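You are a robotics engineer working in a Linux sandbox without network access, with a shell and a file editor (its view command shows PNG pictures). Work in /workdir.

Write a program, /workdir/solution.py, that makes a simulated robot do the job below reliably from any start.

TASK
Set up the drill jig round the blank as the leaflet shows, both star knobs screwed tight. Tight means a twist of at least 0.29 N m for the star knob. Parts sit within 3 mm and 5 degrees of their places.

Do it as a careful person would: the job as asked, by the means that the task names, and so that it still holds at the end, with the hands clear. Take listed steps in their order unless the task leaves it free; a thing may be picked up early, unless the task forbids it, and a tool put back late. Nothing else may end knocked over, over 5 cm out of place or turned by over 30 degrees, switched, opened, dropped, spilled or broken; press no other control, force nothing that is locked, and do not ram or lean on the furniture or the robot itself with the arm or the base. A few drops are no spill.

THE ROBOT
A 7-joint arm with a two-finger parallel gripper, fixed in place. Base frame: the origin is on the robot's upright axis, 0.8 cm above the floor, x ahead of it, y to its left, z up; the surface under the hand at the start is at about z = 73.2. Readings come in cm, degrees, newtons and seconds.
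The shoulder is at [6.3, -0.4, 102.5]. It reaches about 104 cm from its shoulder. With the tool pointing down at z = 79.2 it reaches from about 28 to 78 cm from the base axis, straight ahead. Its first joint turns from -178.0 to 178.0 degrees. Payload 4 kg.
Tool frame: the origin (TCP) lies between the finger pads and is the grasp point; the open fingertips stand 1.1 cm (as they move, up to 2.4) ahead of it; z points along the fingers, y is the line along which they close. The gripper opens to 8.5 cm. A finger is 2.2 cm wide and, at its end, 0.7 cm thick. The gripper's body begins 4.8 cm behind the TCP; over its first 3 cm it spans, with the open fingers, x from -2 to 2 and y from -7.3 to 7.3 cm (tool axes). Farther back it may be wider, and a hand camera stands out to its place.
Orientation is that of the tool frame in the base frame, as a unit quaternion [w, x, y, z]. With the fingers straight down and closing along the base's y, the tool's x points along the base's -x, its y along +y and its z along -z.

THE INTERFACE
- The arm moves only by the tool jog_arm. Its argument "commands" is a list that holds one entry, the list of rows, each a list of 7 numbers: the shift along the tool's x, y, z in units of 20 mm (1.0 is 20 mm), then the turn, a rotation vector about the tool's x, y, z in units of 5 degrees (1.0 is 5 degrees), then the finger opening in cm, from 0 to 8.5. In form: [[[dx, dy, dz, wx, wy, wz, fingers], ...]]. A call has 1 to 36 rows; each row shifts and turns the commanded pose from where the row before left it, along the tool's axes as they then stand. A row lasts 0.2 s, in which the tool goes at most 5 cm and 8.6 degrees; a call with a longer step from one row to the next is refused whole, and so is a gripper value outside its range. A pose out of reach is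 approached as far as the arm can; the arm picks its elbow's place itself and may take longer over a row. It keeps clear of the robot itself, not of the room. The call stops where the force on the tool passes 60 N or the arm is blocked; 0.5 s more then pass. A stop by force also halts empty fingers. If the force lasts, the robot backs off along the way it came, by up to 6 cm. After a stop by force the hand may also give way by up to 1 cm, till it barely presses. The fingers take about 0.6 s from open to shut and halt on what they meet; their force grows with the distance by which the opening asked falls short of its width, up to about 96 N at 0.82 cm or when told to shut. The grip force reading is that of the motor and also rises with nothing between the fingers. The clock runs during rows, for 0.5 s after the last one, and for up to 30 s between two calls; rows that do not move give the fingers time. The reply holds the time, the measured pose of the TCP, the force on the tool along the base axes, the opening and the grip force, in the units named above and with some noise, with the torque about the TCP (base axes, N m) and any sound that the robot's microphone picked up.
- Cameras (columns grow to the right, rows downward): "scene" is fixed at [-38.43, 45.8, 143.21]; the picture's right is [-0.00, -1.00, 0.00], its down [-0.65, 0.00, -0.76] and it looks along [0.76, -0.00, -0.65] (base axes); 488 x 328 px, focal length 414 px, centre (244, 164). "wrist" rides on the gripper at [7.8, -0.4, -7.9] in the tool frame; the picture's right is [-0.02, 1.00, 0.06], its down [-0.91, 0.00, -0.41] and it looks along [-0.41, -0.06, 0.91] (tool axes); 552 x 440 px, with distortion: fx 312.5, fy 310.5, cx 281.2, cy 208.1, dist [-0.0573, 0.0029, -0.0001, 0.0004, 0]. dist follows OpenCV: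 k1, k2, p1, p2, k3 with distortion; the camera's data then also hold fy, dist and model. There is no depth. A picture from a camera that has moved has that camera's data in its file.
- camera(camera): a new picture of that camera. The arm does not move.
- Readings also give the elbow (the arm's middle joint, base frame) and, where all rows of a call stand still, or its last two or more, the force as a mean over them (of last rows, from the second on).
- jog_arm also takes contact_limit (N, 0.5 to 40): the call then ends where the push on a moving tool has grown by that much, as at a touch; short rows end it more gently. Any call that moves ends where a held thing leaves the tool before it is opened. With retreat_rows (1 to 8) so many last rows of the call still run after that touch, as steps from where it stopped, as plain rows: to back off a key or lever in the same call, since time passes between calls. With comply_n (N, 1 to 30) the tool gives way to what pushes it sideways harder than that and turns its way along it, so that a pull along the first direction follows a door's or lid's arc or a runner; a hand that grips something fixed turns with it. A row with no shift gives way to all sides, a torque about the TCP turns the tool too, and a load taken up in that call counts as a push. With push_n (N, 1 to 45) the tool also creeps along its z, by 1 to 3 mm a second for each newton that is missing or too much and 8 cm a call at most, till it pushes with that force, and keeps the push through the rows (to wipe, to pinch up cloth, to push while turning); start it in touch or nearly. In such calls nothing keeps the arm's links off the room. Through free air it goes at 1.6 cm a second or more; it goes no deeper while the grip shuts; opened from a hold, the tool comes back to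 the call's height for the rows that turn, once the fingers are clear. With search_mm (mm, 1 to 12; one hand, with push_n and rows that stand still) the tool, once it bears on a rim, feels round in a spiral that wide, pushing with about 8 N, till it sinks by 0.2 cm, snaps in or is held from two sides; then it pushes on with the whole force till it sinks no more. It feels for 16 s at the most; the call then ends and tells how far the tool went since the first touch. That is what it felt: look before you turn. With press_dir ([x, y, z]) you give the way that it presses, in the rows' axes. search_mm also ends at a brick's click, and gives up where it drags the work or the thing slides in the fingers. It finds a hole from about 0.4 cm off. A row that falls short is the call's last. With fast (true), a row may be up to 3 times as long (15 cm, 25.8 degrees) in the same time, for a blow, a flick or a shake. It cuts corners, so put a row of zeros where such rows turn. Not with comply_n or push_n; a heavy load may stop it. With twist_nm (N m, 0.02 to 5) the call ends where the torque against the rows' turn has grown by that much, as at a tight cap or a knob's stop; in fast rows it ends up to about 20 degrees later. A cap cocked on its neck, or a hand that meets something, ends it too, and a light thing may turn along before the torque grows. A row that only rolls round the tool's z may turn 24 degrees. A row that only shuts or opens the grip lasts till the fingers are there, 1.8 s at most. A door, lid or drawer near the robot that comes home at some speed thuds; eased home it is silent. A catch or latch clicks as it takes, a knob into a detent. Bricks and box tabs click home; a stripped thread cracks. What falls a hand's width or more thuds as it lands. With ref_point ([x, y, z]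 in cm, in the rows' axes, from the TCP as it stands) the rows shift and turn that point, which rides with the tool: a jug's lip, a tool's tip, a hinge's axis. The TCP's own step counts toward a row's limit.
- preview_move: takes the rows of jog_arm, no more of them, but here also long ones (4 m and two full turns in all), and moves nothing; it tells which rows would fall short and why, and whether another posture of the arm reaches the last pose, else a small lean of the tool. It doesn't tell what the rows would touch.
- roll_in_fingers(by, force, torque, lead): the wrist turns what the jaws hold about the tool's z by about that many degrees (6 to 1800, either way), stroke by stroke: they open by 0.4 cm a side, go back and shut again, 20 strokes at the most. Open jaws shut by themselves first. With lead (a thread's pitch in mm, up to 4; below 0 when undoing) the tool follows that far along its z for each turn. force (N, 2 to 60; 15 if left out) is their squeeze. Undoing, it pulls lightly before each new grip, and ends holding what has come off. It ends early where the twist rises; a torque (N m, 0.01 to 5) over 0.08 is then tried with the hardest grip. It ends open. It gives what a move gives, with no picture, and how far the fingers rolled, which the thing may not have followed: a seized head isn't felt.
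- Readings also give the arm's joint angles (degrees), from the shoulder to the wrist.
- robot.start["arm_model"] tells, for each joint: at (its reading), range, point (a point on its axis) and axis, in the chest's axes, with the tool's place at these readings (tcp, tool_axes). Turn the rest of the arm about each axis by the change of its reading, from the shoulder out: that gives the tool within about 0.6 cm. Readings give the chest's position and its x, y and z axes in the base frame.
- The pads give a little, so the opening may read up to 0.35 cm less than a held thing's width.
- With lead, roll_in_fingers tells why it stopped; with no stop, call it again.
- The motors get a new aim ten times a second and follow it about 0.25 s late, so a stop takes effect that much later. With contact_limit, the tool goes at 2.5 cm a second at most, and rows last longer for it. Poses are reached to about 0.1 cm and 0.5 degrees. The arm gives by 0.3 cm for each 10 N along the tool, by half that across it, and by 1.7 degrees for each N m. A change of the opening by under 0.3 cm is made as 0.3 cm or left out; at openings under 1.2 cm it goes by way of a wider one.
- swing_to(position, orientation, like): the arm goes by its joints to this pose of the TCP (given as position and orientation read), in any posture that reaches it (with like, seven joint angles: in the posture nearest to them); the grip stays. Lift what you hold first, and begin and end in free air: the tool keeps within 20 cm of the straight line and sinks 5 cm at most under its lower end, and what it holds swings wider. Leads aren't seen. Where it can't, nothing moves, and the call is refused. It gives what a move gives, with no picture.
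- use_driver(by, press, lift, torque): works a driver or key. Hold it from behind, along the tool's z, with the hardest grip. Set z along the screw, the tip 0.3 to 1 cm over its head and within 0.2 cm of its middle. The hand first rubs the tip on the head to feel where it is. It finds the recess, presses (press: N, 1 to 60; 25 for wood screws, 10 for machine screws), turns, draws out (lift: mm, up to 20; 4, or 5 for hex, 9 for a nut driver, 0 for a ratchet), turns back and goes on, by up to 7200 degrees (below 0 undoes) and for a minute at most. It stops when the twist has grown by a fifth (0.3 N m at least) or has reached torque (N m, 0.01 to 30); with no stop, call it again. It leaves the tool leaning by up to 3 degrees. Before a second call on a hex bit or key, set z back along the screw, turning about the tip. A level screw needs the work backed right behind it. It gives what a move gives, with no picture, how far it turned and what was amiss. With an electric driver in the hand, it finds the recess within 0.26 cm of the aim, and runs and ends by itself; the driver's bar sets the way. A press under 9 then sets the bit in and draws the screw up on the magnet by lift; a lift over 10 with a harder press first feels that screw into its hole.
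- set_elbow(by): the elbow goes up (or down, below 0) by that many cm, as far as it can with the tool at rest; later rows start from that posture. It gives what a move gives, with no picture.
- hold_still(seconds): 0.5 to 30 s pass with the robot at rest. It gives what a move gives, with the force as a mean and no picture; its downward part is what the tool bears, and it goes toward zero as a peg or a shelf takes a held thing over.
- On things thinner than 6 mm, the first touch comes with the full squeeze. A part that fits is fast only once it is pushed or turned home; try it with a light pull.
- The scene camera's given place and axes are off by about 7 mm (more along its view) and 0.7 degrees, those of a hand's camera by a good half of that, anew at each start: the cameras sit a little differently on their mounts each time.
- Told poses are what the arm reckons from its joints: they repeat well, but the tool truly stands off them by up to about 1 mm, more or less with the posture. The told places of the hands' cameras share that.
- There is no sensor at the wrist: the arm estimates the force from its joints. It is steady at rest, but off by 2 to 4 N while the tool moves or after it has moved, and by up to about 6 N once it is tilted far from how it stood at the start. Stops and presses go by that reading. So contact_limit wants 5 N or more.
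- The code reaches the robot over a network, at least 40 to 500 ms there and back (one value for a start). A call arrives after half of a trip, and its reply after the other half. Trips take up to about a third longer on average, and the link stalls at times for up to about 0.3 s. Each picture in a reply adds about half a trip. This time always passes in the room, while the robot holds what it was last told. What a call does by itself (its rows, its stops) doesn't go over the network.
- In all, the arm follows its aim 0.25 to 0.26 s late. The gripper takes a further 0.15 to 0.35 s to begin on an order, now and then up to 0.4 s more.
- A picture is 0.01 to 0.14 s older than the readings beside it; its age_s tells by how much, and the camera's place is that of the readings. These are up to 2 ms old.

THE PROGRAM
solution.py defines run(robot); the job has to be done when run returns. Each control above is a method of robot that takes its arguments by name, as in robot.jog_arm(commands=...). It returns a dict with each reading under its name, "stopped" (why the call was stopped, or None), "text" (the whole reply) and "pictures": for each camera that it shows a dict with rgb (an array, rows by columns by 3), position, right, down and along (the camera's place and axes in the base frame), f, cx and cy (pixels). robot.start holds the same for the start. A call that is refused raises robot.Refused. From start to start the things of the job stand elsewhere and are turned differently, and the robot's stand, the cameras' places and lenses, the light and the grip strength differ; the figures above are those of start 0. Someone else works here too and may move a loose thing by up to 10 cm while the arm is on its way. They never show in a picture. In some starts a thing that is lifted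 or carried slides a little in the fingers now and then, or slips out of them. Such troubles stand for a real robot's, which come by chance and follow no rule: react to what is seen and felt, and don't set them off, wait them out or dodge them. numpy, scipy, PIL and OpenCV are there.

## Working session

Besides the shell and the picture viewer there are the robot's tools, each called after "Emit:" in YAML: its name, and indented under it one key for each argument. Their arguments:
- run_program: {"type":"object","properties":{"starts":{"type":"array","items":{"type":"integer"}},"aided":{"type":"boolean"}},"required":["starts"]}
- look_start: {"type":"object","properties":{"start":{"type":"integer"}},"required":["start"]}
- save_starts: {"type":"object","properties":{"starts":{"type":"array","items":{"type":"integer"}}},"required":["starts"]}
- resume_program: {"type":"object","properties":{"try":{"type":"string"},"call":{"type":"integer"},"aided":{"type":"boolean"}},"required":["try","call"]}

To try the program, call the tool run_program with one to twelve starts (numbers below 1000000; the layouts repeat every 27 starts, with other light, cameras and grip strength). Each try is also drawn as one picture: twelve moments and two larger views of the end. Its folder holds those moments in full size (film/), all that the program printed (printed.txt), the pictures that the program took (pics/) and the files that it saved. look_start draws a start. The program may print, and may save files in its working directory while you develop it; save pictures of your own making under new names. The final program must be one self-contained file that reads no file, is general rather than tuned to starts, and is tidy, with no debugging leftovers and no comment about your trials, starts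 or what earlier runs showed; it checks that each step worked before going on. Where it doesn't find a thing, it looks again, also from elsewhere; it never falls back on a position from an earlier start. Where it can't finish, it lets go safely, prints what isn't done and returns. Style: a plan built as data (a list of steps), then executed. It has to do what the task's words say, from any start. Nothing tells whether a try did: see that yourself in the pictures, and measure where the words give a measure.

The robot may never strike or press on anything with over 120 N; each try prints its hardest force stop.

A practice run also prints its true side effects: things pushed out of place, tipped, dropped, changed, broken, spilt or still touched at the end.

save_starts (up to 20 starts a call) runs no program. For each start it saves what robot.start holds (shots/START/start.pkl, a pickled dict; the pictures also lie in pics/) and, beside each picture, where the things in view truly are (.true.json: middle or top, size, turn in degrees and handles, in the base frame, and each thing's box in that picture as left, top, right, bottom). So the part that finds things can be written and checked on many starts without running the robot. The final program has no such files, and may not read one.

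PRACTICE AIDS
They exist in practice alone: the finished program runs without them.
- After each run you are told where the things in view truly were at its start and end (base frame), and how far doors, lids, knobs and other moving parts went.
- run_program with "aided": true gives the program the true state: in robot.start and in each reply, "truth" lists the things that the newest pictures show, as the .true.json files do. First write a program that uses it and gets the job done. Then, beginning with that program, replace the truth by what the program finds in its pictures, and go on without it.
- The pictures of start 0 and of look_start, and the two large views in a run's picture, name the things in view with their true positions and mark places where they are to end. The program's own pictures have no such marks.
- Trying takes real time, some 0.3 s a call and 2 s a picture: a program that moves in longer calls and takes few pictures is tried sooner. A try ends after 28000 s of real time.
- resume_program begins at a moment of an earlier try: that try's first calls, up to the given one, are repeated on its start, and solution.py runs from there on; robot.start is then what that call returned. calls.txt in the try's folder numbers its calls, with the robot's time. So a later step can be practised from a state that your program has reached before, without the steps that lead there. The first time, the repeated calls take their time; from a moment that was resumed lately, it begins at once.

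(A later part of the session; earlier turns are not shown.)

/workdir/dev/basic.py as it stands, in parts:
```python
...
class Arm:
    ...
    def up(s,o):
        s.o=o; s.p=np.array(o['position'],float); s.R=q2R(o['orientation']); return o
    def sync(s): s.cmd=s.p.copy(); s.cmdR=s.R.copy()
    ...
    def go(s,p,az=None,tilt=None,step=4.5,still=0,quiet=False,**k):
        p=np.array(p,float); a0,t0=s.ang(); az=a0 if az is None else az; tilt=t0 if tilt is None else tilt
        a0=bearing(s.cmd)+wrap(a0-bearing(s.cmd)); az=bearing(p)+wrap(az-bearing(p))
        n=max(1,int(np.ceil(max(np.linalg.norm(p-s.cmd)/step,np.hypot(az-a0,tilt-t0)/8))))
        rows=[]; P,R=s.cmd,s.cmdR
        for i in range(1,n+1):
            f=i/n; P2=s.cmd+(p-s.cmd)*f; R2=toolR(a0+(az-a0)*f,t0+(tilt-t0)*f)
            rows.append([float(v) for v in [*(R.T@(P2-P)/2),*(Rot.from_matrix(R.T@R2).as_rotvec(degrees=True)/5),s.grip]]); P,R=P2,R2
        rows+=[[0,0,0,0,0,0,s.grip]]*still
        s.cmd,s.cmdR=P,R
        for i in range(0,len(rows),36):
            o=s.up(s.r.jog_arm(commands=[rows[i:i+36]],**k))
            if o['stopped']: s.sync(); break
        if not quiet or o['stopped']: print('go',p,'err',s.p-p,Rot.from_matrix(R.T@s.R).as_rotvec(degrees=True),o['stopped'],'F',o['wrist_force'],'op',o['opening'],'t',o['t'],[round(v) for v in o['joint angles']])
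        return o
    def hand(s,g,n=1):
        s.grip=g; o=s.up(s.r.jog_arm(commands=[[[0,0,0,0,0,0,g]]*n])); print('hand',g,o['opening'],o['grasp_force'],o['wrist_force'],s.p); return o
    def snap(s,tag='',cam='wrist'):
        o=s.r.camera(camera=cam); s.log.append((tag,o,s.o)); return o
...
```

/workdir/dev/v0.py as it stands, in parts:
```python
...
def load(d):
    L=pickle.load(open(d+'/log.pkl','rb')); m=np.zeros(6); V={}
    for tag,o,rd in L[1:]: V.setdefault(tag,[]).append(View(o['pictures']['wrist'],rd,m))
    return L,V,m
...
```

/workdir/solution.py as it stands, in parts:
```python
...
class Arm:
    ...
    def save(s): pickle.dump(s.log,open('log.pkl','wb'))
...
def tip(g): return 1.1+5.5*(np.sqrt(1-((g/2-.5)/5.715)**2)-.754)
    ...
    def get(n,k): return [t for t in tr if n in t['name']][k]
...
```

```bash
cd /workdir; grep -v "^go" runs/006_start10/log.txt | sed "s/'size': \[[^]]*\], //g; s/, 'box': \[[^]]*\]//g; s/'name': //g; s/'centre': //g; s/'foot_top_z': //g; s/'position: [^']*', //; s/wrist_force/F/; s/, 'grasp_force: [0-9.]*'//; s/'//g" | cut -c1-420; grep -c . runs/006_start10/log.txt; sed -n 6,17p runs/006_start10/log.txt | grep ^go | cut -c1-200
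```

```text
    [F: [-1.7, 0.4, 1.9], moment: [-0.11, -0.14, 0.19], opening: 2.04, "stopped in row 21: the force on the tool changed by as much as was asked; the commanded pose now lies on the rows line, as far along as the tool got"]
== rest button 1.73106
hand 0.83106 1.76 24.9 [-2.1, 0.3, 2.1] [56.71  9.29 77.55]
    [F: [-0.8, 2.0, 2.6], moment: [-0.07, 0.05, 0.24], opening: 1.76, "stopped in row 17: the force on the tool changed by as much as was asked; the commanded pose now lies on the rows line, as far along as the tool got"]
above seat 0.0015613671694154618
hand 2.43106 2.4 0.1 [-0.2, 1.6, -0.4] [51.26 34.67 78.28]
[{rest button, [51.2, 34.7, 75.7], yaw: -65.0, tilt: 0, [74.6, 76.8]}, {rest button, [33.2, 39.0, 75.0], yaw: -85.0, tilt: 0, [73.9, 76.1]}]
== rest button 1.73106
hand 0.83106 1.72 28.3 [-1.3, 0.0, 2.3] [33.25 39.   77.68]
    [F: [-1.4, 1.7, 0.8], moment: [-0.25, 0.03, 0.17], opening: 1.72, "stopped in row 17: the force on the tool changed by as much as was asked; the commanded pose now lies on the rows line, as far along as the tool got"]
above seat 0.1115613671694149
hand 2.43106 2.44 0.1 [-1.3, 0.4, 0.8] [53.89 37.06 78.35]
[{rest button, [51.2, 34.7, 75.7], yaw: -65.0, tilt: 0, [74.6, 76.8]}, {rest button, [53.7, 37.0, 75.7], yaw: -94.0, tilt: 0, [74.6, 76.8]}]
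== locating pin 1.73106
hand 0.83106 1.72 27.7 [-0.5, 0.0, 3.0] [30.12 50.69 77.44]
    [F: [-1.8, 1.6, 3.4], moment: [-0.16, -0.22, 0.18], opening: 1.72, "stopped in row 10: the force on the tool changed by as much as was asked; the commanded pose now lies on the rows line, as far along as the tool got"]
above seat 0.7815613671694166
    [F: [-1.3, 0.2, 0.8], mean force: [-2.6, 1.05, 9.38], moment: [-0.14, -0.21, -0.07], opening: 1.72, the tool went since the first touch: [-0.04, 0.1, -0.5], stopped in row 3: it sank and bears again, or is held from two sides; the commanded pose is now the measured one]
above seat [-0.056  0.183  0.272] 90.8
hand 2.43106 2.44 0.1 [-1.2, -0.2, 1.0] [48.78 40.15 78.51]
[{locating pin, [48.9, 40.0, 76.6], yaw: 153.0, tilt: 2, [74.9, 78.2]}, {locating pin, [14.1, 42.7, 75.5], yaw: 15.0, tilt: 0, [73.9, 77.1]}]
== locating pin 1.73106
hand 0.83106 1.76 27.6 [-1.1, -0.3, 1.2] [14.09 42.76 77.56]
    [F: [-0.1, -0.9, 3.0], moment: [0.01, 0.04, 0.15], opening: 1.76, "stopped in row 9: the force on the tool changed by as much as was asked; the commanded pose now lies on the rows line, as far along as the tool got"]
above seat 0.891561367169416
    [F: [0.7, 1.0, 2.1], mean force: [-1.1, -0.7, 9.47], moment: [-0.22, 0.13, 0.09], opening: 1.76, the tool went since the first touch: [-0.04, -0.15, -0.55], stopped in row 3: it sank and bears again, or is held from two sides; the commanded pose is now the measured one]
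above seat [ 0.002 -0.139  0.322] 126.4
hand 2.43106 2.44 0.0 [0.8, 1.6, 2.1] [56.09 31.62 78.57]
[{locating pin, [48.9, 40.0, 76.6], yaw: 153.0, tilt: 2, [74.9, 78.2]}, {locating pin, [56.1, 31.7, 76.5], yaw: -84.0, tilt: 1, [74.9, 78.2]}]
== aluminium blank 5.2812
hand 4.3812 5.28 31.0 [-0.4, 0.0, 3.4] [34.08 58.78 76.2 ]
    [F: [-1.2, 0.9, 2.4], moment: [-0.09, 0.03, 0.04], opening: 5.28, "stopped in row 11: the force on the tool changed by as much as was asked; the commanded pose now lies on the rows line, as far along as the tool got"]
above seat 0.6048812268810906
    [F: [-0.7, 1.0, 1.3], mean force: [-2.18, 1.34, 7.6], moment: [-0.02, -0.15, 0.14], opening: 5.28, the tool went since the first touch: [-0.37, -0.17, -0.04], stopped in row 3: it sank and bears again, or is held from two sides; the commanded pose is now the measured one]
above seat [-0.297 -0.218  0.565] 159.9
hand 5.9812 6.04 0.0 [-0.8, 0.6, 0.3] [52.16 35.65 79.49]
[{aluminium blank, [52.2, 35.7, 77.7], yaw: -49.0, tilt: 7, [76.7, 78.6]}]
== spacer 2.1516
hand 1.2516000000000003 2.16 28.7 [-1.9, 0.0, -0.1] [68.61 14.97 77.45]
    [F: [1.9, 2.6, 0.2], moment: [-0.36, 0.27, 0.21], opening: 2.16, "stopped in row 34: the force on the tool changed by as much as was asked; the commanded pose now lies on the rows line, as far along as the tool got"]
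above seat 2.411386584534256
    [F: [-1.7, 2.6, 6.8], mean force: [-0.64, 2.09, 7.16], moment: [-0.13, -0.37, 0.04], opening: 2.16, the tool went since the first touch: [0.02, 0.04, -0.22]]
above seat [-0.027  0.029  0.691] 204.1
hand 2.8516000000000004 2.81 0.1 [-1.9, 0.8, -0.9] [46.59 42.49 79.94]
[{spacer, [46.6, 42.4, 77.1], yaw: -28.0, tilt: 0, [75.6, 78.6]}, {spacer, [40.8, 34.0, 75.3], yaw: -107.0, tilt: 0, [73.9, 76.8]}]
== spacer 2.1516
hand 1.2516000000000003 2.12 29.4 [-0.9, 0.5, 2.4] [40.71 33.7  76.88]
    [F: [-0.4, 2.3, -0.7], moment: [-0.15, 0.26, 0.06], opening: 2.12, "stopped in row 9: the force on the tool changed by as much as was asked; the commanded pose now lies on the rows line, as far along as the tool got"]
above seat 4.501386584534259
    [F: [-1.0, 2.3, 1.6], mean force: [-1.42, 3.21, 7.17], moment: [-0.35, -0.22, 0.41], opening: 2.12, the tool went since the first touch: [-0.03, 0.0, -0.84], stopped in row 3: it sank and bears again, or is held from two sides; the commanded pose is now the measured one]
above seat [-0.207 -0.215 -0.159] 237.6
hand 2.8516000000000004 2.76 0.1 [2.0, -2.1, -0.5] [58.3  28.78 79.07]
[{spacer, [46.6, 42.4, 77.1], yaw: -28.0, tilt: 0, [75.6, 78.6]}, {spacer, [58.3, 29.2, 77.1], yaw: -102.0, tilt: 0, [75.6, 78.6]}]
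== bush plate 3.912
hand 3.012 3.92 30.6 [-1.9, 1.2, 2.8] [34.3  23.72 77.41]
    [F: [-2.6, 3.5, 0.5], moment: [-0.27, 0.0, 0.41], opening: 3.92]
above seat -0.05221190921356822
hand 4.612 4.6 0.0 [-2.1, 1.5, 1.9] [52.48 35.75 80.84]
[{bush plate, [52.5, 35.8, 79.1], yaw: 131.0, tilt: 0, [78.6, 79.5]}]
== gold drill bush 2.0538
hand 1.1538 2.0 35.7 [-0.1, -0.1, 3.8] [25.59 55.42 77.52]
    [F: [-2.7, 1.4, 3.7], moment: [-0.2, -0.33, 0.2], opening: 2.0]
above seat -0.11827484551763234
hand 2.7538 2.72 0.0 [-2.3, 1.2, 3.2] [49.86 38.91 81.99]
[{gold drill bush, [49.7, 38.9, 79.5], yaw: 29.0, tilt: 0, [78.4, 80.6]}, {gold drill bush, [9.3, 48.9, 75.0], yaw: 75.0, tilt: 0, [73.9, 76.1]}]
== black drill bush 2.3472
hand 1.4472 2.32 35.3 [-1.1, 1.1, 1.5] [39.48 48.44 77.41]
    [F: [-2.3, -0.8, 6.1], moment: [0.01, -0.09, 0.04], opening: 2.32]
above seat -0.1133627789427436
hand 3.0472 3.08 0.2 [-0.8, 0.1, 5.6] [51.71 36.89 81.94]
[{black drill bush, [22.1, 34.3, 75.0], yaw: 71.0, tilt: 0, [73.9, 76.1]}, {black drill bush, [51.6, 36.9, 79.5], yaw: -21.0, tilt: 0, [78.4, 80.6]}]
== thick washer 2.7384
hand 1.8384 2.72 34.8 [-0.2, -0.4, 2.3] [48.33 19.14 77.44]
    [F: [-1.1, 0.8, 2.5], moment: [-0.27, 0.22, 0.22], opening: 2.68, "stopped in row 10: the force on the tool changed by as much as was asked; the commanded pose now lies on the rows line, as far along as the tool got"]
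above seat 1.0367842698761507
    [F: [-1.1, 2.5, 1.9], mean force: [-2.48, 0.56, 7.53], moment: [-0.07, -0.09, 0.23], opening: 2.68, the tool went since the first touch: [-0.16, -0.06, -0.95], stopped in row 3: it sank and bears again, or is held from two sides; the commanded pose is now the measured one]
above seat [-0.147 -0.161  0.097] 327.0
hand 3.4383999999999997 3.48 0.1 [-0.3, 1.8, 0.7] [46.49 42.3  81.93]
[{thick washer, [46.6, 42.5, 79.8], yaw: 52.0, tilt: 0, [79.5, 80.0]}, {thick washer, [48.2, 11.5, 75.7], yaw: -98.0, tilt: 0, [75.4, 75.9]}]
== thick washer 2.7384
hand 1.8384 2.72 35.7 [-1.2, 0.8, 2.7] [48.26 11.5  77.63]
    [F: [0.5, 0.4, 1.8], moment: [-0.04, 0.14, 0.14], opening: 2.72, "stopped in row 10: the force on the tool changed by as much as was asked; the commanded pose now lies on the rows line, as far along as the tool got"]
above seat 1.1867842698761564
    [F: [-1.7, 0.8, 2.6], mean force: [-1.2, -0.25, 9.84], moment: [-0.25, -0.15, 0.19], opening: 2.72, the tool went since the first touch: [-0.04, 0.01, 0.01], stopped in row 3: it sank and bears again, or is held from two sides; the commanded pose is now the measured one]
above seat [-0.017  0.035  0.087] 358.9
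hand 3.4383999999999997 3.52 0.2 [-1.2, 1.4, 2.2] [58.25 29.3  81.83]
[{thick washer, [46.6, 42.5, 79.8], yaw: 52.0, tilt: 0, [79.5, 80.0]}, {thick washer, [58.3, 29.3, 79.8], yaw: -146.0, tilt: 0, [79.5, 80.0]}]
== star knob 3.5208
hand 2.6208 3.92 35.8 [-1.7, 2.0, 1.3] [60.73 23.22 77.74]
    [F: [-0.2, 1.6, 2.4], moment: [-0.33, 0.03, 0.25], opening: 3.92, "stopped in row 5: the force on the tool changed by as much as was asked; the commanded pose now lies on the rows line, as far along as the tool got"]
above seat 0.8766244038383775
    [F: [2.3, -0.6, 9.1], mean force: [-0.37, -0.57, 9.35], moment: [-0.16, -0.11, -0.04], opening: 3.92, the tool went since the first touch: [-0.01, -0.03, -0.02]]
above seat [0.033 0.029 0.857] 394.8
    [F: [-0.4, 1.3, 1.6], mean force: [0.1, 1.89, 0.55], moment: [-0.25, -0.15, 0.04], opening: 5.76, fingers rolled: 900.0, strokes: 6]
463.1 [{jig base, [52.5, 35.9, 77.4], yaw: 131.0, tilt: 0, [73.9, 81.0]}, {star knob, [46.6, 42.5, 82.1], yaw: -142.0, tilt: 0, [80.6, 83.6]}]
    [F: [-1.9, -0.5, 0.1], mean force: [-2.03, -0.06, 0.05], moment: [0.09, -0.19, 0.02], opening: 5.76, fingers rolled: 720.0, strokes: 5]
525.9 [{jig base, [52.5, 35.9, 77.4], yaw: 131.0, tilt: 0, [73.9, 81.0]}, {star knob, [46.6, 42.5, 81.8], yaw: -142.0, tilt: 0, [80.3, 83.4]}]
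    [F: [-0.8, 0.3, 1.8], mean force: [-0.64, 0.39, 1.67], moment: [-0.26, -0.03, 0.18], opening: 5.76, fingers rolled: 610.0, strokes: 6, stopped: the twist at the wrist rose to the torque asked for]
595.6 [{jig base, [52.5, 35.9, 77.4], yaw: 131.0, tilt: 0, [73.9, 81.0]}, {star knob, [46.6, 42.5, 81.6], yaw: -45.0, tilt: 0, [80.0, 83.1]}]
hand 5.5 5.48 0.0 [-0.8, 0.3, 1.8] [46.5  42.44 84.03]
221
go [56.7  9.3 88. ] err [-0.01 -0.02 -0.03] [ 0.113 -0.113 -0.036] None F [-0.2, 0.9, 2.1] op 2.96 t 15.1 [33, 41, 39, 88, -28, 62, 32]
go [56.7    9.3   80.162] err [ 0.02  -0.08  -0.022] [-0.02  -0.02  -0.036] None F [-1.9, 0.1, 0.3] op 2.96 t 16.3 [31, 47, 36, 92, -33, 52, 36]
go [56.7    9.3   77.662] err [ 0.04  -0.02  -0.092] [-0.02  -0.02  -0.036] None F [-2.1, 0.3, 2.0] op 2.96 t 18.5 [30, 50, 34, 92, -34, 49, 37]
go [56.7  9.3 88. ] err [-0.01 -0.03 -0.07] [-0.02  -0.02  -0.036] None F [-1.5, -0.1, 1.0] op 1.76 t 22.0 [33, 41, 39, 88, -28, 62, 33]
go [51.21  34.769 88.   ] err [ 0.05   0.021 -0.13 ] [ 0.041 -0.24  -0.08 ] None F [-1.2, 0.0, 1.0] op 1.76 t 24.1 [54, 46, 33, 74, -25, 67, 22]
go [51.21  34.769 80.412] err [ 0.04  -0.039 -0.052] [-0.107 -0.173  0.027] None F [-2.4, 0.2, 0.4] op 1.76 t 26.0 [54, 52, 31, 78, -29, 58, 24]
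go [51.21  34.769 79.712] err [ 0.08  -0.119 -0.112] [-0.067 -0.28   0.067] None F [-1.1, 2.3, 1.5] op 1.76 t 27.4 [54, 52, 31, 78, -29, 57, 24]
go [51.21  34.769 78.088] err [-0.01  -0.009  0.152] [ 0.04  -0.24   0.027] stopped in row 17: the force on the tool changed by as much as was asked; the commanded pose now lies on the row's line, as 
```

View /workdir/runs/006_start10/film.png

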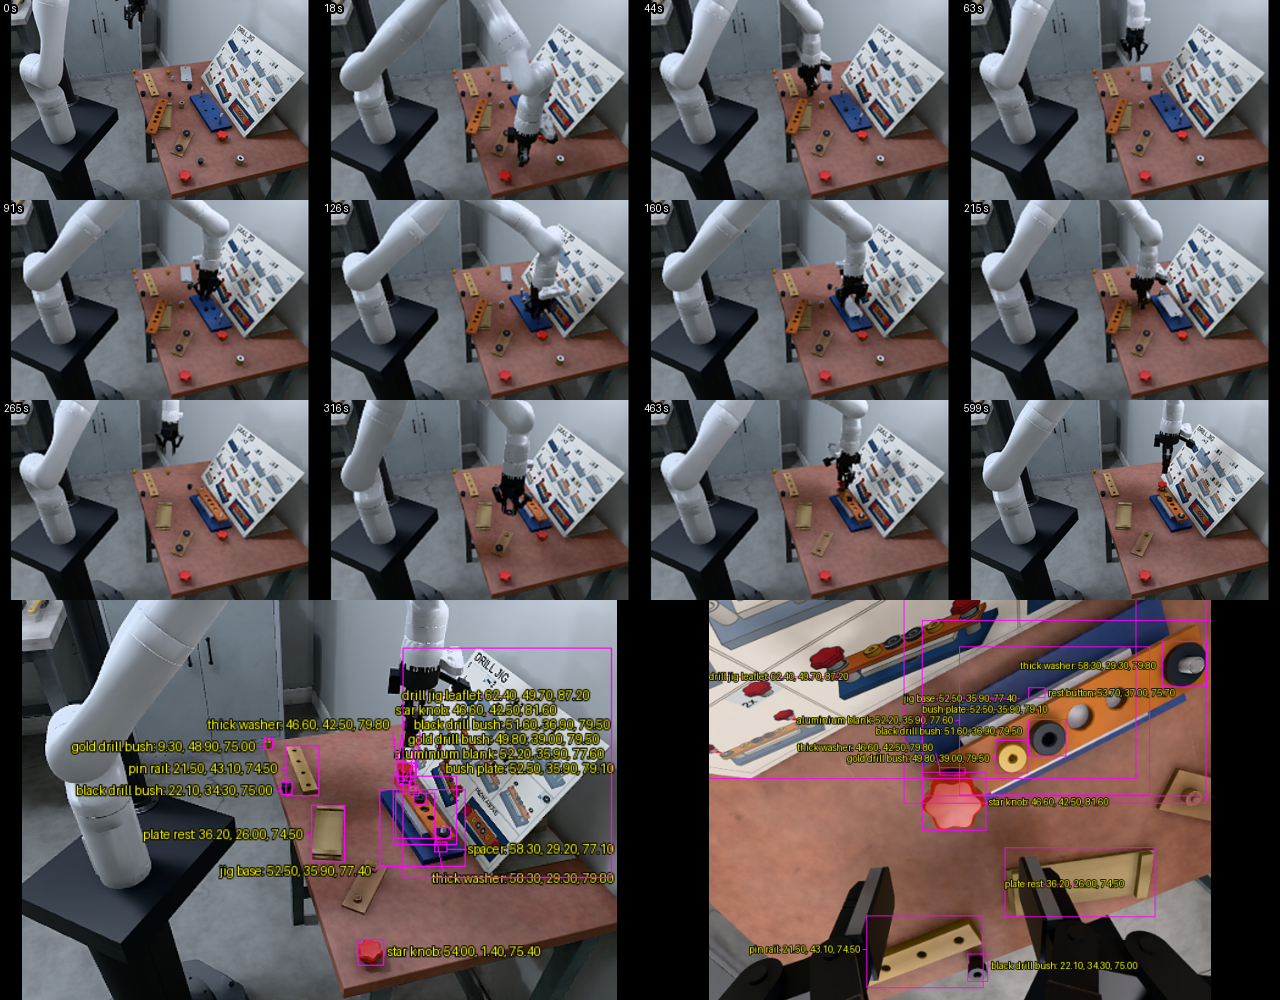

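```bash
cd /workdir && sed -n 3p runs/006_start10/log.txt | cut -c1-100; grep -B4 -A6 "40.71 33.7" runs/006_start10/log.txt | sed 's/the force on the tool changed.*tool got//' | cut -c1-200; ls -la --time-style=full-iso runs/006_start10/solution.py runs/006_start10/film.png solution.py
python3 - <<'E'
import pickle
from PIL import Image
L=pickle.load(open('/workdir/runs/006_start10/log.pkl','rb'))
H=[o for t,o,r in L if t=='hover']; A=[o for t,o,r in L if t=='after']
ims=[Image.fromarray(o['pictures']['wrist']['rgb']) for o in [H[0],H[2],A[3],H[4],H[5],H[7],H[8],H[9],H[10],H[12],A[12],A[14]]]
M=Image.new('RGB',(552*4,1320))
for i,im in enumerate(ims): M.paste(im,((i%4)*552,(i//4)*440))
M.resize((1766,1056),Image.LANCZOS).save('/tmp/x.png')
E
```

```text
go [38.  10.  75.6] err [0.03 0.12 0.67] [ 0.093  0.133 -0.036] stopped in row 21: the force on the 
== spacer 2.1516
go [40.8 34.  88. ] err [-0.02 -0.31 -0.53] [ 0.153 -0.244  0.226] None F [-2.7, 0.8, 0.6] op 3.32 t 210.7 [60, 37, 27, 91, -19, 59, 12]
go [40.8   34.    79.999] err [-0.11  -0.25  -0.549] [ 0.153 -0.244  0.226] None F [-1.1, 1.1, 1.0] op 3.32 t 211.8 [58, 44, 23, 95, -22, 48, 14]
go [40.8   34.    77.499] err [-0.09  -0.31  -0.609] [ 0.084 -0.391  0.228] None F [-0.6, 0.4, 2.3] op 3.32 t 214.0 [58, 47, 23, 96, -24, 45, 16]
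hand 1.2516000000000003 2.12 29.4 [-0.9, 0.5, 2.4] [40.71 33.7  76.88]
go [40.8 34.  88. ] err [ 0.02 -0.23 -0.55] [ 0.084 -0.391  0.228] None F [-0.6, 0.9, -0.8] op 2.12 t 216.9 [60, 37, 26, 91, -18, 59, 12]
go [58.277 29.265 88.   ] err [-0.057 -0.195 -0.62 ] [-0.056 -0.577  0.176] None F [-1.6, 1.4, 0.9] op 2.12 t 219.4 [40, 51, 25, 62, -19, 74, 24]
go [58.277 29.265 85.628] err [-0.037 -0.275 -0.658] [-0.056 -0.577  0.176] None F [0.0, 0.4, -0.2] op 2.12 t 221.2 [41, 52, 26, 64, -20, 71, 25]
go [58.277 29.265 84.928] err [-0.057 -0.295 -0.598] [ 0.052 -0.536  0.173] None F [0.9, 1.3, 1.4] op 2.12 t 222.6 [41, 53, 26, 65, -21, 70, 25]
go [58.277 29.265 79.099] err [-0.167 -0.205  4.651] [ 0.159 -0.496  0.171] stopped in row 9:  F [-0.4, 2.3, -0.7] op 2.12 t 225.2 [41, 53, 25, 65, -21, 69, 25]
    ['position: [58.11, 29.06, 83.75]', 'wrist_force: [-0.4, 2.3, -0.7]', 'moment: [-0.15, 0.26, 0.06]', 'opening: 2.12', 'grasp_force: 29.0', "stopped in row 9: "]
-rw-r--r-- 1 agent agent 1642375 1970-01-01 00:00:00.000000000 +0000 runs/006_start10/film.png
-rw-r--r-- 1 agent agent    5273 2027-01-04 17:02:24.733919723 +0000 runs/006_start10/solution.py
-rw-r--r-- 1 agent agent    5273 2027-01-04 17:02:08.683569950 +0000 solution.py
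```

View /tmp/x.png

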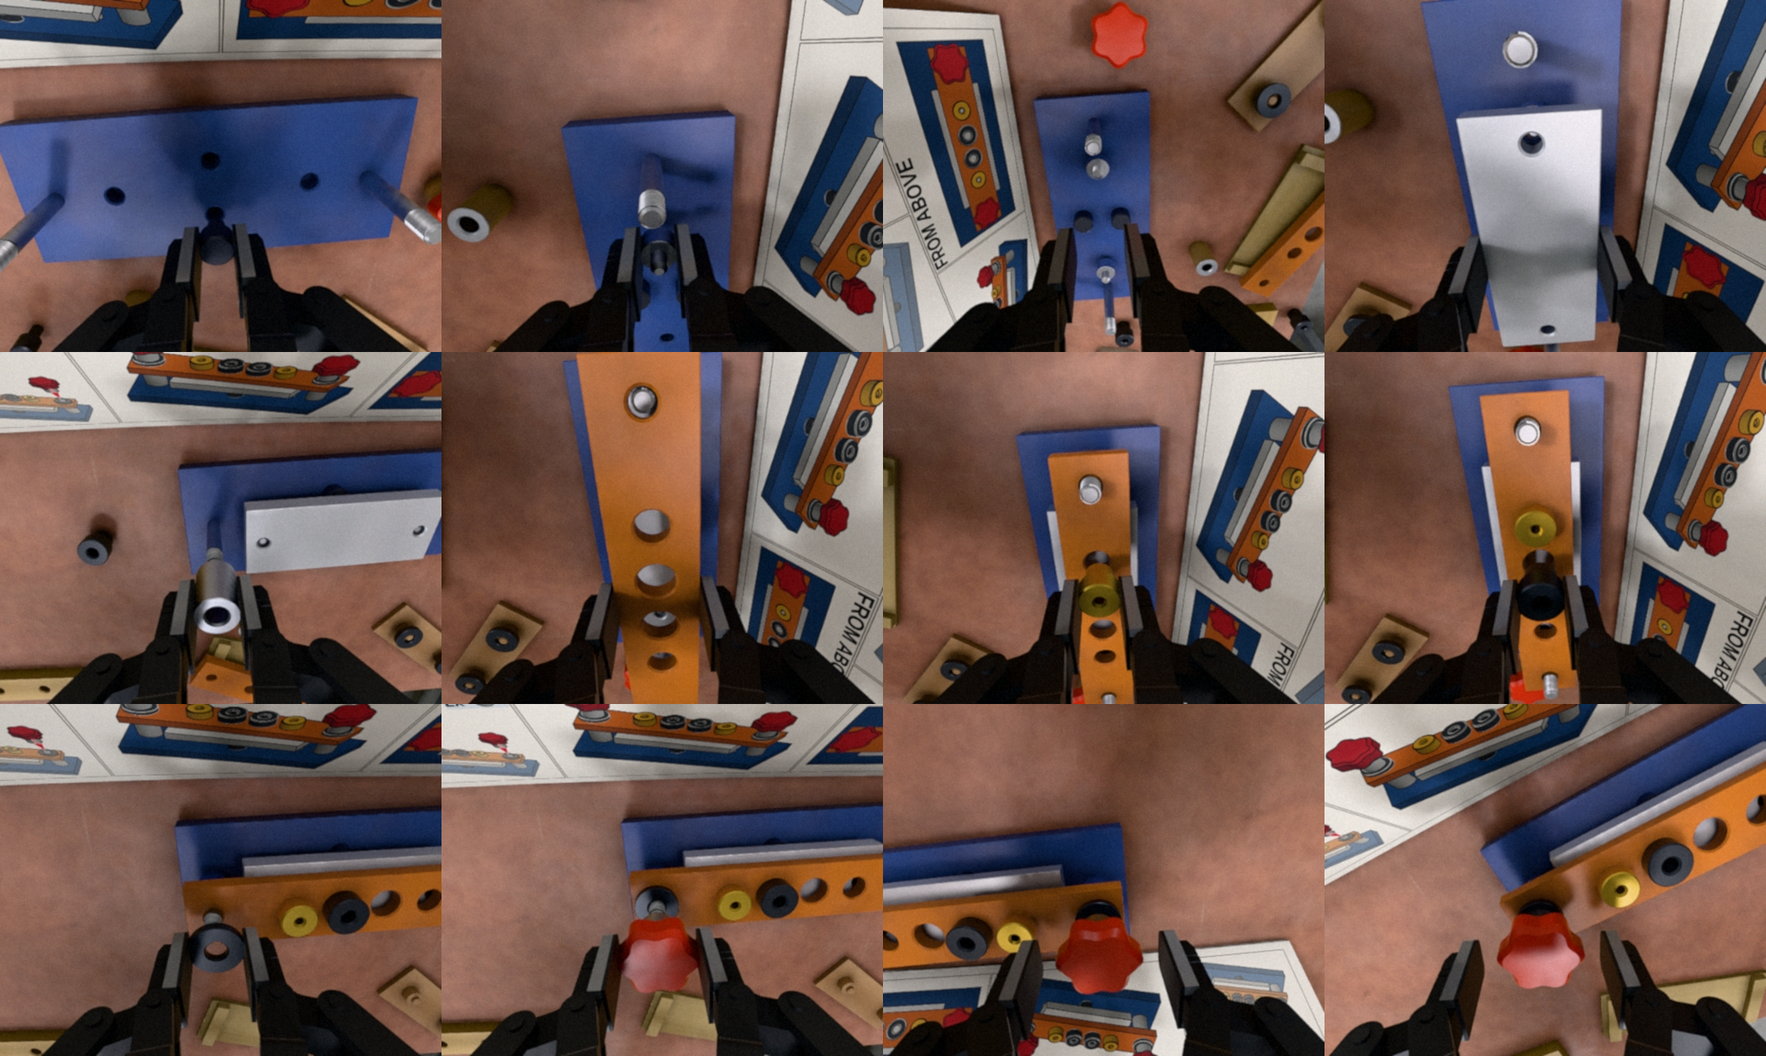

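```bash
cd /workdir
awk '$2>84 && $2<95' runs/006_start10/calls.txt; awk '$2>520' runs/006_start10/calls.txt
cat dev/basic.py > solution.py; cat >> solution.py <<'E'
import builtins
LOG=open('log.txt','w')
def print(*a): builtins.print(*a,file=LOG,flush=True)
def run(robot):
    a=Arm(robot); a.grip=0; print(a.p,a.o['opening'])
    for n in (5,15,20,25,30,38,5):
        o=a.up(robot.jog_arm(commands=[[[0,0,0,0,0,0,0]]*8],push_n=n)); print(n,a.p,o['wrist_force'],o['grasp_force'],o['stopped'],o.get('sound'),[(x['foot_top_z'],x['tilt']) for x in a.snap()['truth'] if 'pin' in x['name']][:1])
    a.sync(); a.hand(2.5); a.go(a.cmd+[0,0,5]); print([x for x in a.snap()['truth'] if 'pin' in x['name']][:1])
E
```

```text
41 90.8 s jog_arm
42 92.2 s jog_arm
43 93.6 s jog_arm
44 93.8 s camera
182 525.9 s roll_in_fingers
183 526.2 s camera
184 595.6 s roll_in_fingers
185 595.9 s camera
186 597.6 s jog_arm
187 598.7 s jog_arm
188 599.0 s camera
```

Emit:
resume_program:
  try: "006_start10"
  call: 41
  aided: true

```text
start 10: the program ran to its end; ended at 114 s after 17 calls; force stops 0; side effects: none; picture: runs/007_start10/film.png
truly, at the start (base frame, cm): jig base middle [52.5, 35.9, 77.4], turned 131.0 degrees; locating pin middle [30.0, 50.6, 75.5], turned 110.0 degrees; rest button middle [56.7, 9.3, 75.0], turned -86.0 degrees; locating pin middle [14.1, 42.7, 75.5], turned 15.0 degrees; rest button middle [33.2, 39.0, 75.0], turned -85.0 degrees; aluminium blank middle [34.0, 58.8, 74.5], turned -67.0 degrees; bush plate middle [34.3, 23.7, 75.5], turned 100.0 degrees; gold drill bush middle [25.5, 55.5, 75.0], turned -3.0 degrees; black drill bush middle [22.1, 34.3, 75.0], turned 71.0 degrees; black drill bush middle [39.4, 48.5, 75.0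], turned -53.0 degrees; gold drill bush middle [9.3, 48.9, 75.0], turned 75.0 degrees; spacer middle [68.6, 15.0, 75.3], turned -70.0 degrees; thick washer middle [48.2, 19.2, 75.7], turned 96.0 degrees; spacer middle [40.8, 34.0, 75.3], turned -107.0 degrees; thick washer middle [48.2, 11.5, 75.7], turned -98.0 degrees; star knob middle [60.7, 23.2, 75.4], turned -23.0 degrees
truly, at the end (base frame, cm): jig base middle [52.5, 35.9, 77.4], turned 131.0 degrees; locating pin middle [48.9, 40.0, 76.2], turned 153.0 degrees; rest button middle [51.2, 34.7, 75.7], turned -65.0 degrees; locating pin middle [14.1, 42.7, 75.5], turned 15.0 degrees; rest button middle [53.8, 37.0, 75.7], turned -94.0 degrees; aluminium blank middle [34.0, 58.8, 74.5], turned -67.0 degrees; bush plate middle [34.3, 23.7, 75.5], turned 100.0 degrees; gold drill bush middle [25.5, 55.5, 75.0], turned -3.0 degrees; black drill bush middle [22.1, 34.3, 75.0], turned 71.0 degrees; black drill bush middle [39.4, 48.5, 75.0], turned -53.0 degrees; gold drill bush middle [9.3, 48.9, 75.0], turned 75.0 degrees; spacer middle [68.6, 15.0, 75.3], turned -70.0 degrees; thick washer middle [48.2, 19.2, 75.7], turned 96.0 degrees; spacer middle [40.8, 34.0, 75.3], turned -107.0 degrees; thick washer middle [48.2, 11.5, 75.7], turned -98.0 degrees; star knob middle [60.7, 23.2, 75.4], turned -23.0 degrees
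```

```bash
cd /workdir; cat runs/007*/log.txt | cut -c1-250
cat dev/basic.py > solution.py; cat >> solution.py <<'E'
import builtins
LOG=open('log.txt','w')
def print(*a): builtins.print(*a,file=LOG,flush=True)
def run(robot):
    a=Arm(robot)
    def st(o): print(o['t'],o['stopped'],o['moment'],o['wrist_force'],o['opening'],o['grasp_force'],o['joint angles'][6],{k:v for k,v in o.items() if k in('sound','fingers rolled','strokes') or 'hear' in k})
    def tr(): print('   ',[(x['centre'],x['yaw']) for x in a.snap()['truth'] if 'knob' in x['name'] or 'base' in x['name']])
    st(a.o); tr()
    st(a.up(robot.jog_arm(commands=[[[0,0,0,0,0,0,0]]])))
    for i in range(10):
        st(a.up(robot.jog_arm(commands=[[[0,0,0,0,0,.3,0]]*2+[[0,0,0,0,0,0,0]]*2])))
        if abs(a.o['moment'][2])>1.0: break
    tr(); a.hand(5.5)
    for tq in (.6,.9,1.4):
        st(a.up(robot.roll_in_fingers(by=200,force=20,torque=tq,lead=1.5))); tr()
    print(a.o['text'])
E
```

```text
[48.76 40.16 78.54] 1.72
5 [48.76 40.15 78.54] [-2.2, -0.9, 4.6] 27.8 None None [([74.9, 78.2], 1)]
15 [48.76 40.15 78.54] [-5.5, -3.9, 15.6] 28.2 None None [([74.9, 78.2], 1)]
20 [48.79 40.14 78.46] [-6.7, -4.9, 19.6] 27.6 None None [([74.9, 78.2], 1)]
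25 [48.76 40.15 78.12] [-8.8, -6.5, 24.4] 27.7 None None [([74.5, 77.8], 1)]
30 [48.76 40.14 78.08] [-10.8, -8.5, 29.3] 27.6 None None [([74.6, 77.8], 0)]
38 [48.76 40.12 78.07] [-13.0, -11.0, 36.8] 27.8 None None [([74.6, 77.8], 0)]
5 [48.76 40.12 78.08] [-2.8, -3.1, 5.7] 28.0 None None [([74.6, 77.8], 0)]
hand 2.5 2.52 0.1 [-0.9, -1.1, 1.6] [48.76 40.13 78.08]
go [48.76 40.12 83.08] err [-0.01  0.1  -0.08] [ 0.215 -0.558 -0.152] None F [-1.2, 1.6, 1.1] op 2.52 t 113.8 [48, 49, 8, 72, -6, 60, 92]
[{'name': 'locating pin', 'centre': [48.9, 40.0, 76.2], 'size': [1.7, 1.7, 3.2], 'yaw': 153.0, 'tilt': 1, 'foot_top_z': [74.6, 77.8]}]
```

Emit:
resume_program:
  try: "006_start10"
  call: 184
  aided: true

```text
start 10: the program ran to its end; ended at 448 s after 20 calls; force stops 0; side effects: the hand isn't clear of dj blank; picture: runs/008_start10/film.png
truly, at the start (base frame, cm): jig base middle [52.5, 35.9, 77.4], turned 131.0 degrees; locating pin middle [30.0, 50.6, 75.5], turned 110.0 degrees; rest button middle [56.7, 9.3, 75.0], turned -86.0 degrees; locating pin middle [14.1, 42.7, 75.5], turned 15.0 degrees; rest button middle [33.2, 39.0, 75.0], turned -85.0 degrees; aluminium blank middle [34.0, 58.8, 74.5], turned -67.0 degrees; bush plate middle [34.3, 23.7, 75.5], turned 100.0 degrees; gold drill bush middle [25.5, 55.5, 75.0], turned -3.0 degrees; black drill bush middle [22.1, 34.3, 75.0], turned 71.0 degrees; black drill bush middle [39.4, 48.5, 75.0], turned -53.0 degrees; gold drill bush middle [9.3, 48.9, 75.0], turned 75.0 degrees; spacer middle [68.6, 15.0, 75.3], turned -70.0 degrees; thick washer middle [48.2, 19.2, 75.7], turned 96.0 degrees; spacer middle [40.8, 34.0, 75.3], turned -107.0 degrees; thick washer middle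 [48.2, 11.5, 75.7], turned -98.0 degrees; star knob middle [60.7, 23.2, 75.4], turned -23.0 degrees
truly, at the end (base frame, cm): jig base middle [52.5, 36.0, 77.4], turned 131.0 degrees; locating pin middle [48.9, 40.1, 76.2], turned 152.0 degrees; locating pin middle [56.0, 31.8, 76.3], turned -82.0 degrees; rest button middle [53.8, 37.0, 75.7], turned -94.0 degrees; aluminium blank middle [52.4, 36.0, 77.5], turned -50.0 degrees; bush plate middle [31.1, 22.7, 74.4], turned 115.0 degrees; gold drill bush middle [25.5, 55.5, 75.0], turned -3.0 degrees; black drill bush middle [22.1, 34.3, 75.0], turned 71.0 degrees; black drill bush middle [39.4, 48.5, 75.0], turned -53.0 degrees; gold drill bush middle [9.3, 48.9, 75.0], turned 75.0 degrees; spacer middle [68.6, 14.3, 75.3], turned -70.0 degrees; thick washer middle [47.8, 19.4, 75.7], turned 91.0 degrees; spacer middle [40.8, 34.0, 75.3], turned -107.0 degrees; thick washer middle [47.3, 11.6, 75.7], turned -102.0 degrees; star knob middle [58.6, 20.5, 75.4], turned -31.0 degrees; star knob middle [54.0, 1.4, 75.4], turned -83.0 degrees
```

```bash
cd /workdir; cat runs/008*/log.txt | cut -c1-250
```

```text
419.5 the jaws are shut, and hold nothing [-0.24, -0.25, 0.03] [-1.6, 1.7, 0.8] 0.0 27.3 7.8 {'fingers rolled': 0.0, 'strokes': 0}
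    [([52.5, 35.9, 77.4], 131.0), ([58.6, 20.5, 75.4], -31.0)]
420.9 None [-0.24, -0.24, 0.03] [-1.6, 1.7, 0.8] 0.0 27.1 7.8 {}
422.5 None [-0.24, -0.25, 0.05] [-1.1, 1.3, 0.0] 0.0 27.4 5.5 {}
424.1 None [-0.19, -0.49, -0.03] [-2.2, 1.1, 0.2] 0.0 26.7 2.9 {}
425.7 None [-0.21, -0.33, -0.08] [-2.6, 2.8, 1.6] 0.0 26.9 0.0 {}
427.2 None [-0.25, -0.01, -0.08] [-0.3, 1.3, 0.1] 0.0 26.7 -2.3 {}
428.8 None [-0.12, -0.09, 0.06] [-0.3, 1.1, -0.8] 0.0 27.0 -4.8 {}
430.4 None [-0.21, -0.19, 0.06] [-1.4, 1.1, -0.1] 0.0 26.6 -7.6 {}
432.0 None [-0.13, -0.19, 0.16] [-0.9, 1.4, 2.2] 0.0 26.2 -9.8 {}
433.6 None [-0.35, -0.04, 0.09] [0.4, 1.5, 3.7] 0.0 26.8 -12.4 {}
435.1 None [-0.18, -0.05, 0.09] [-0.6, 1.5, 1.8] 0.0 26.6 -14.8 {}
436.7 None [-0.02, 0.0, -0.01] [-0.3, -0.1, 3.1] 0.0 27.3 -17.7 {}
    [([52.5, 35.9, 77.4], 131.0), ([58.6, 20.5, 75.4], -31.0)]
hand 5.5 5.28 0.1 [-3.4, -16.8, 3.6] [46.48 38.23 80.12]
441.6 the jaws are shut, and hold nothing [-0.04, -0.22, 0.05] [-2.1, 0.5, 0.6] 0.0 28.6 -16.7 {'fingers rolled': 0.0, 'strokes': 0}
    [([52.5, 36.0, 77.4], 131.0), ([58.6, 20.5, 75.4], -31.0)]
444.3 the jaws are shut, and hold nothing [-0.05, -0.22, 0.05] [-2.1, 0.5, 0.6] 0.0 28.9 -16.7 {'fingers rolled': 0.0, 'strokes': 0}
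    [([52.5, 36.0, 77.4], 131.0), ([58.6, 20.5, 75.4], -31.0)]
447.0 the jaws are shut, and hold nothing [-0.07, -0.22, 0.04] [-2.2, 0.5, 0.6] 0.0 28.8 -16.7 {'fingers rolled': 0.0, 'strokes': 0}
    [([52.5, 36.0, 77.4], 131.0), ([58.6, 20.5, 75.4], -31.0)]
t: 447.0
position: [46.22, 38.7, 80.38]
orientation: [-0.018, 0.995, 0.098, -0.018]
wrist_force: [-2.2, 0.5, 0.6]
mean force: [-2.16, 0.53, 0.59]
moment: [-0.07, -0.22, 0.04]
opening: 0.0
grasp_force: 28.8
joint angles: [52.1, 48.7, 18.0, 80.4, -20.0, 54.7, -16.7]
elbow: [25.89, 24.72, 130.11]
chest position: [-0.01, -0.0, 102.5]
chest axes: [[1.0, 0.0, 0.0], [0.0, 1.0, 0.0], [0.0, 0.0, 1.0]]
fingers rolled: 0.0
strokes: 0
stopped: the jaws are shut, and hold nothing
```

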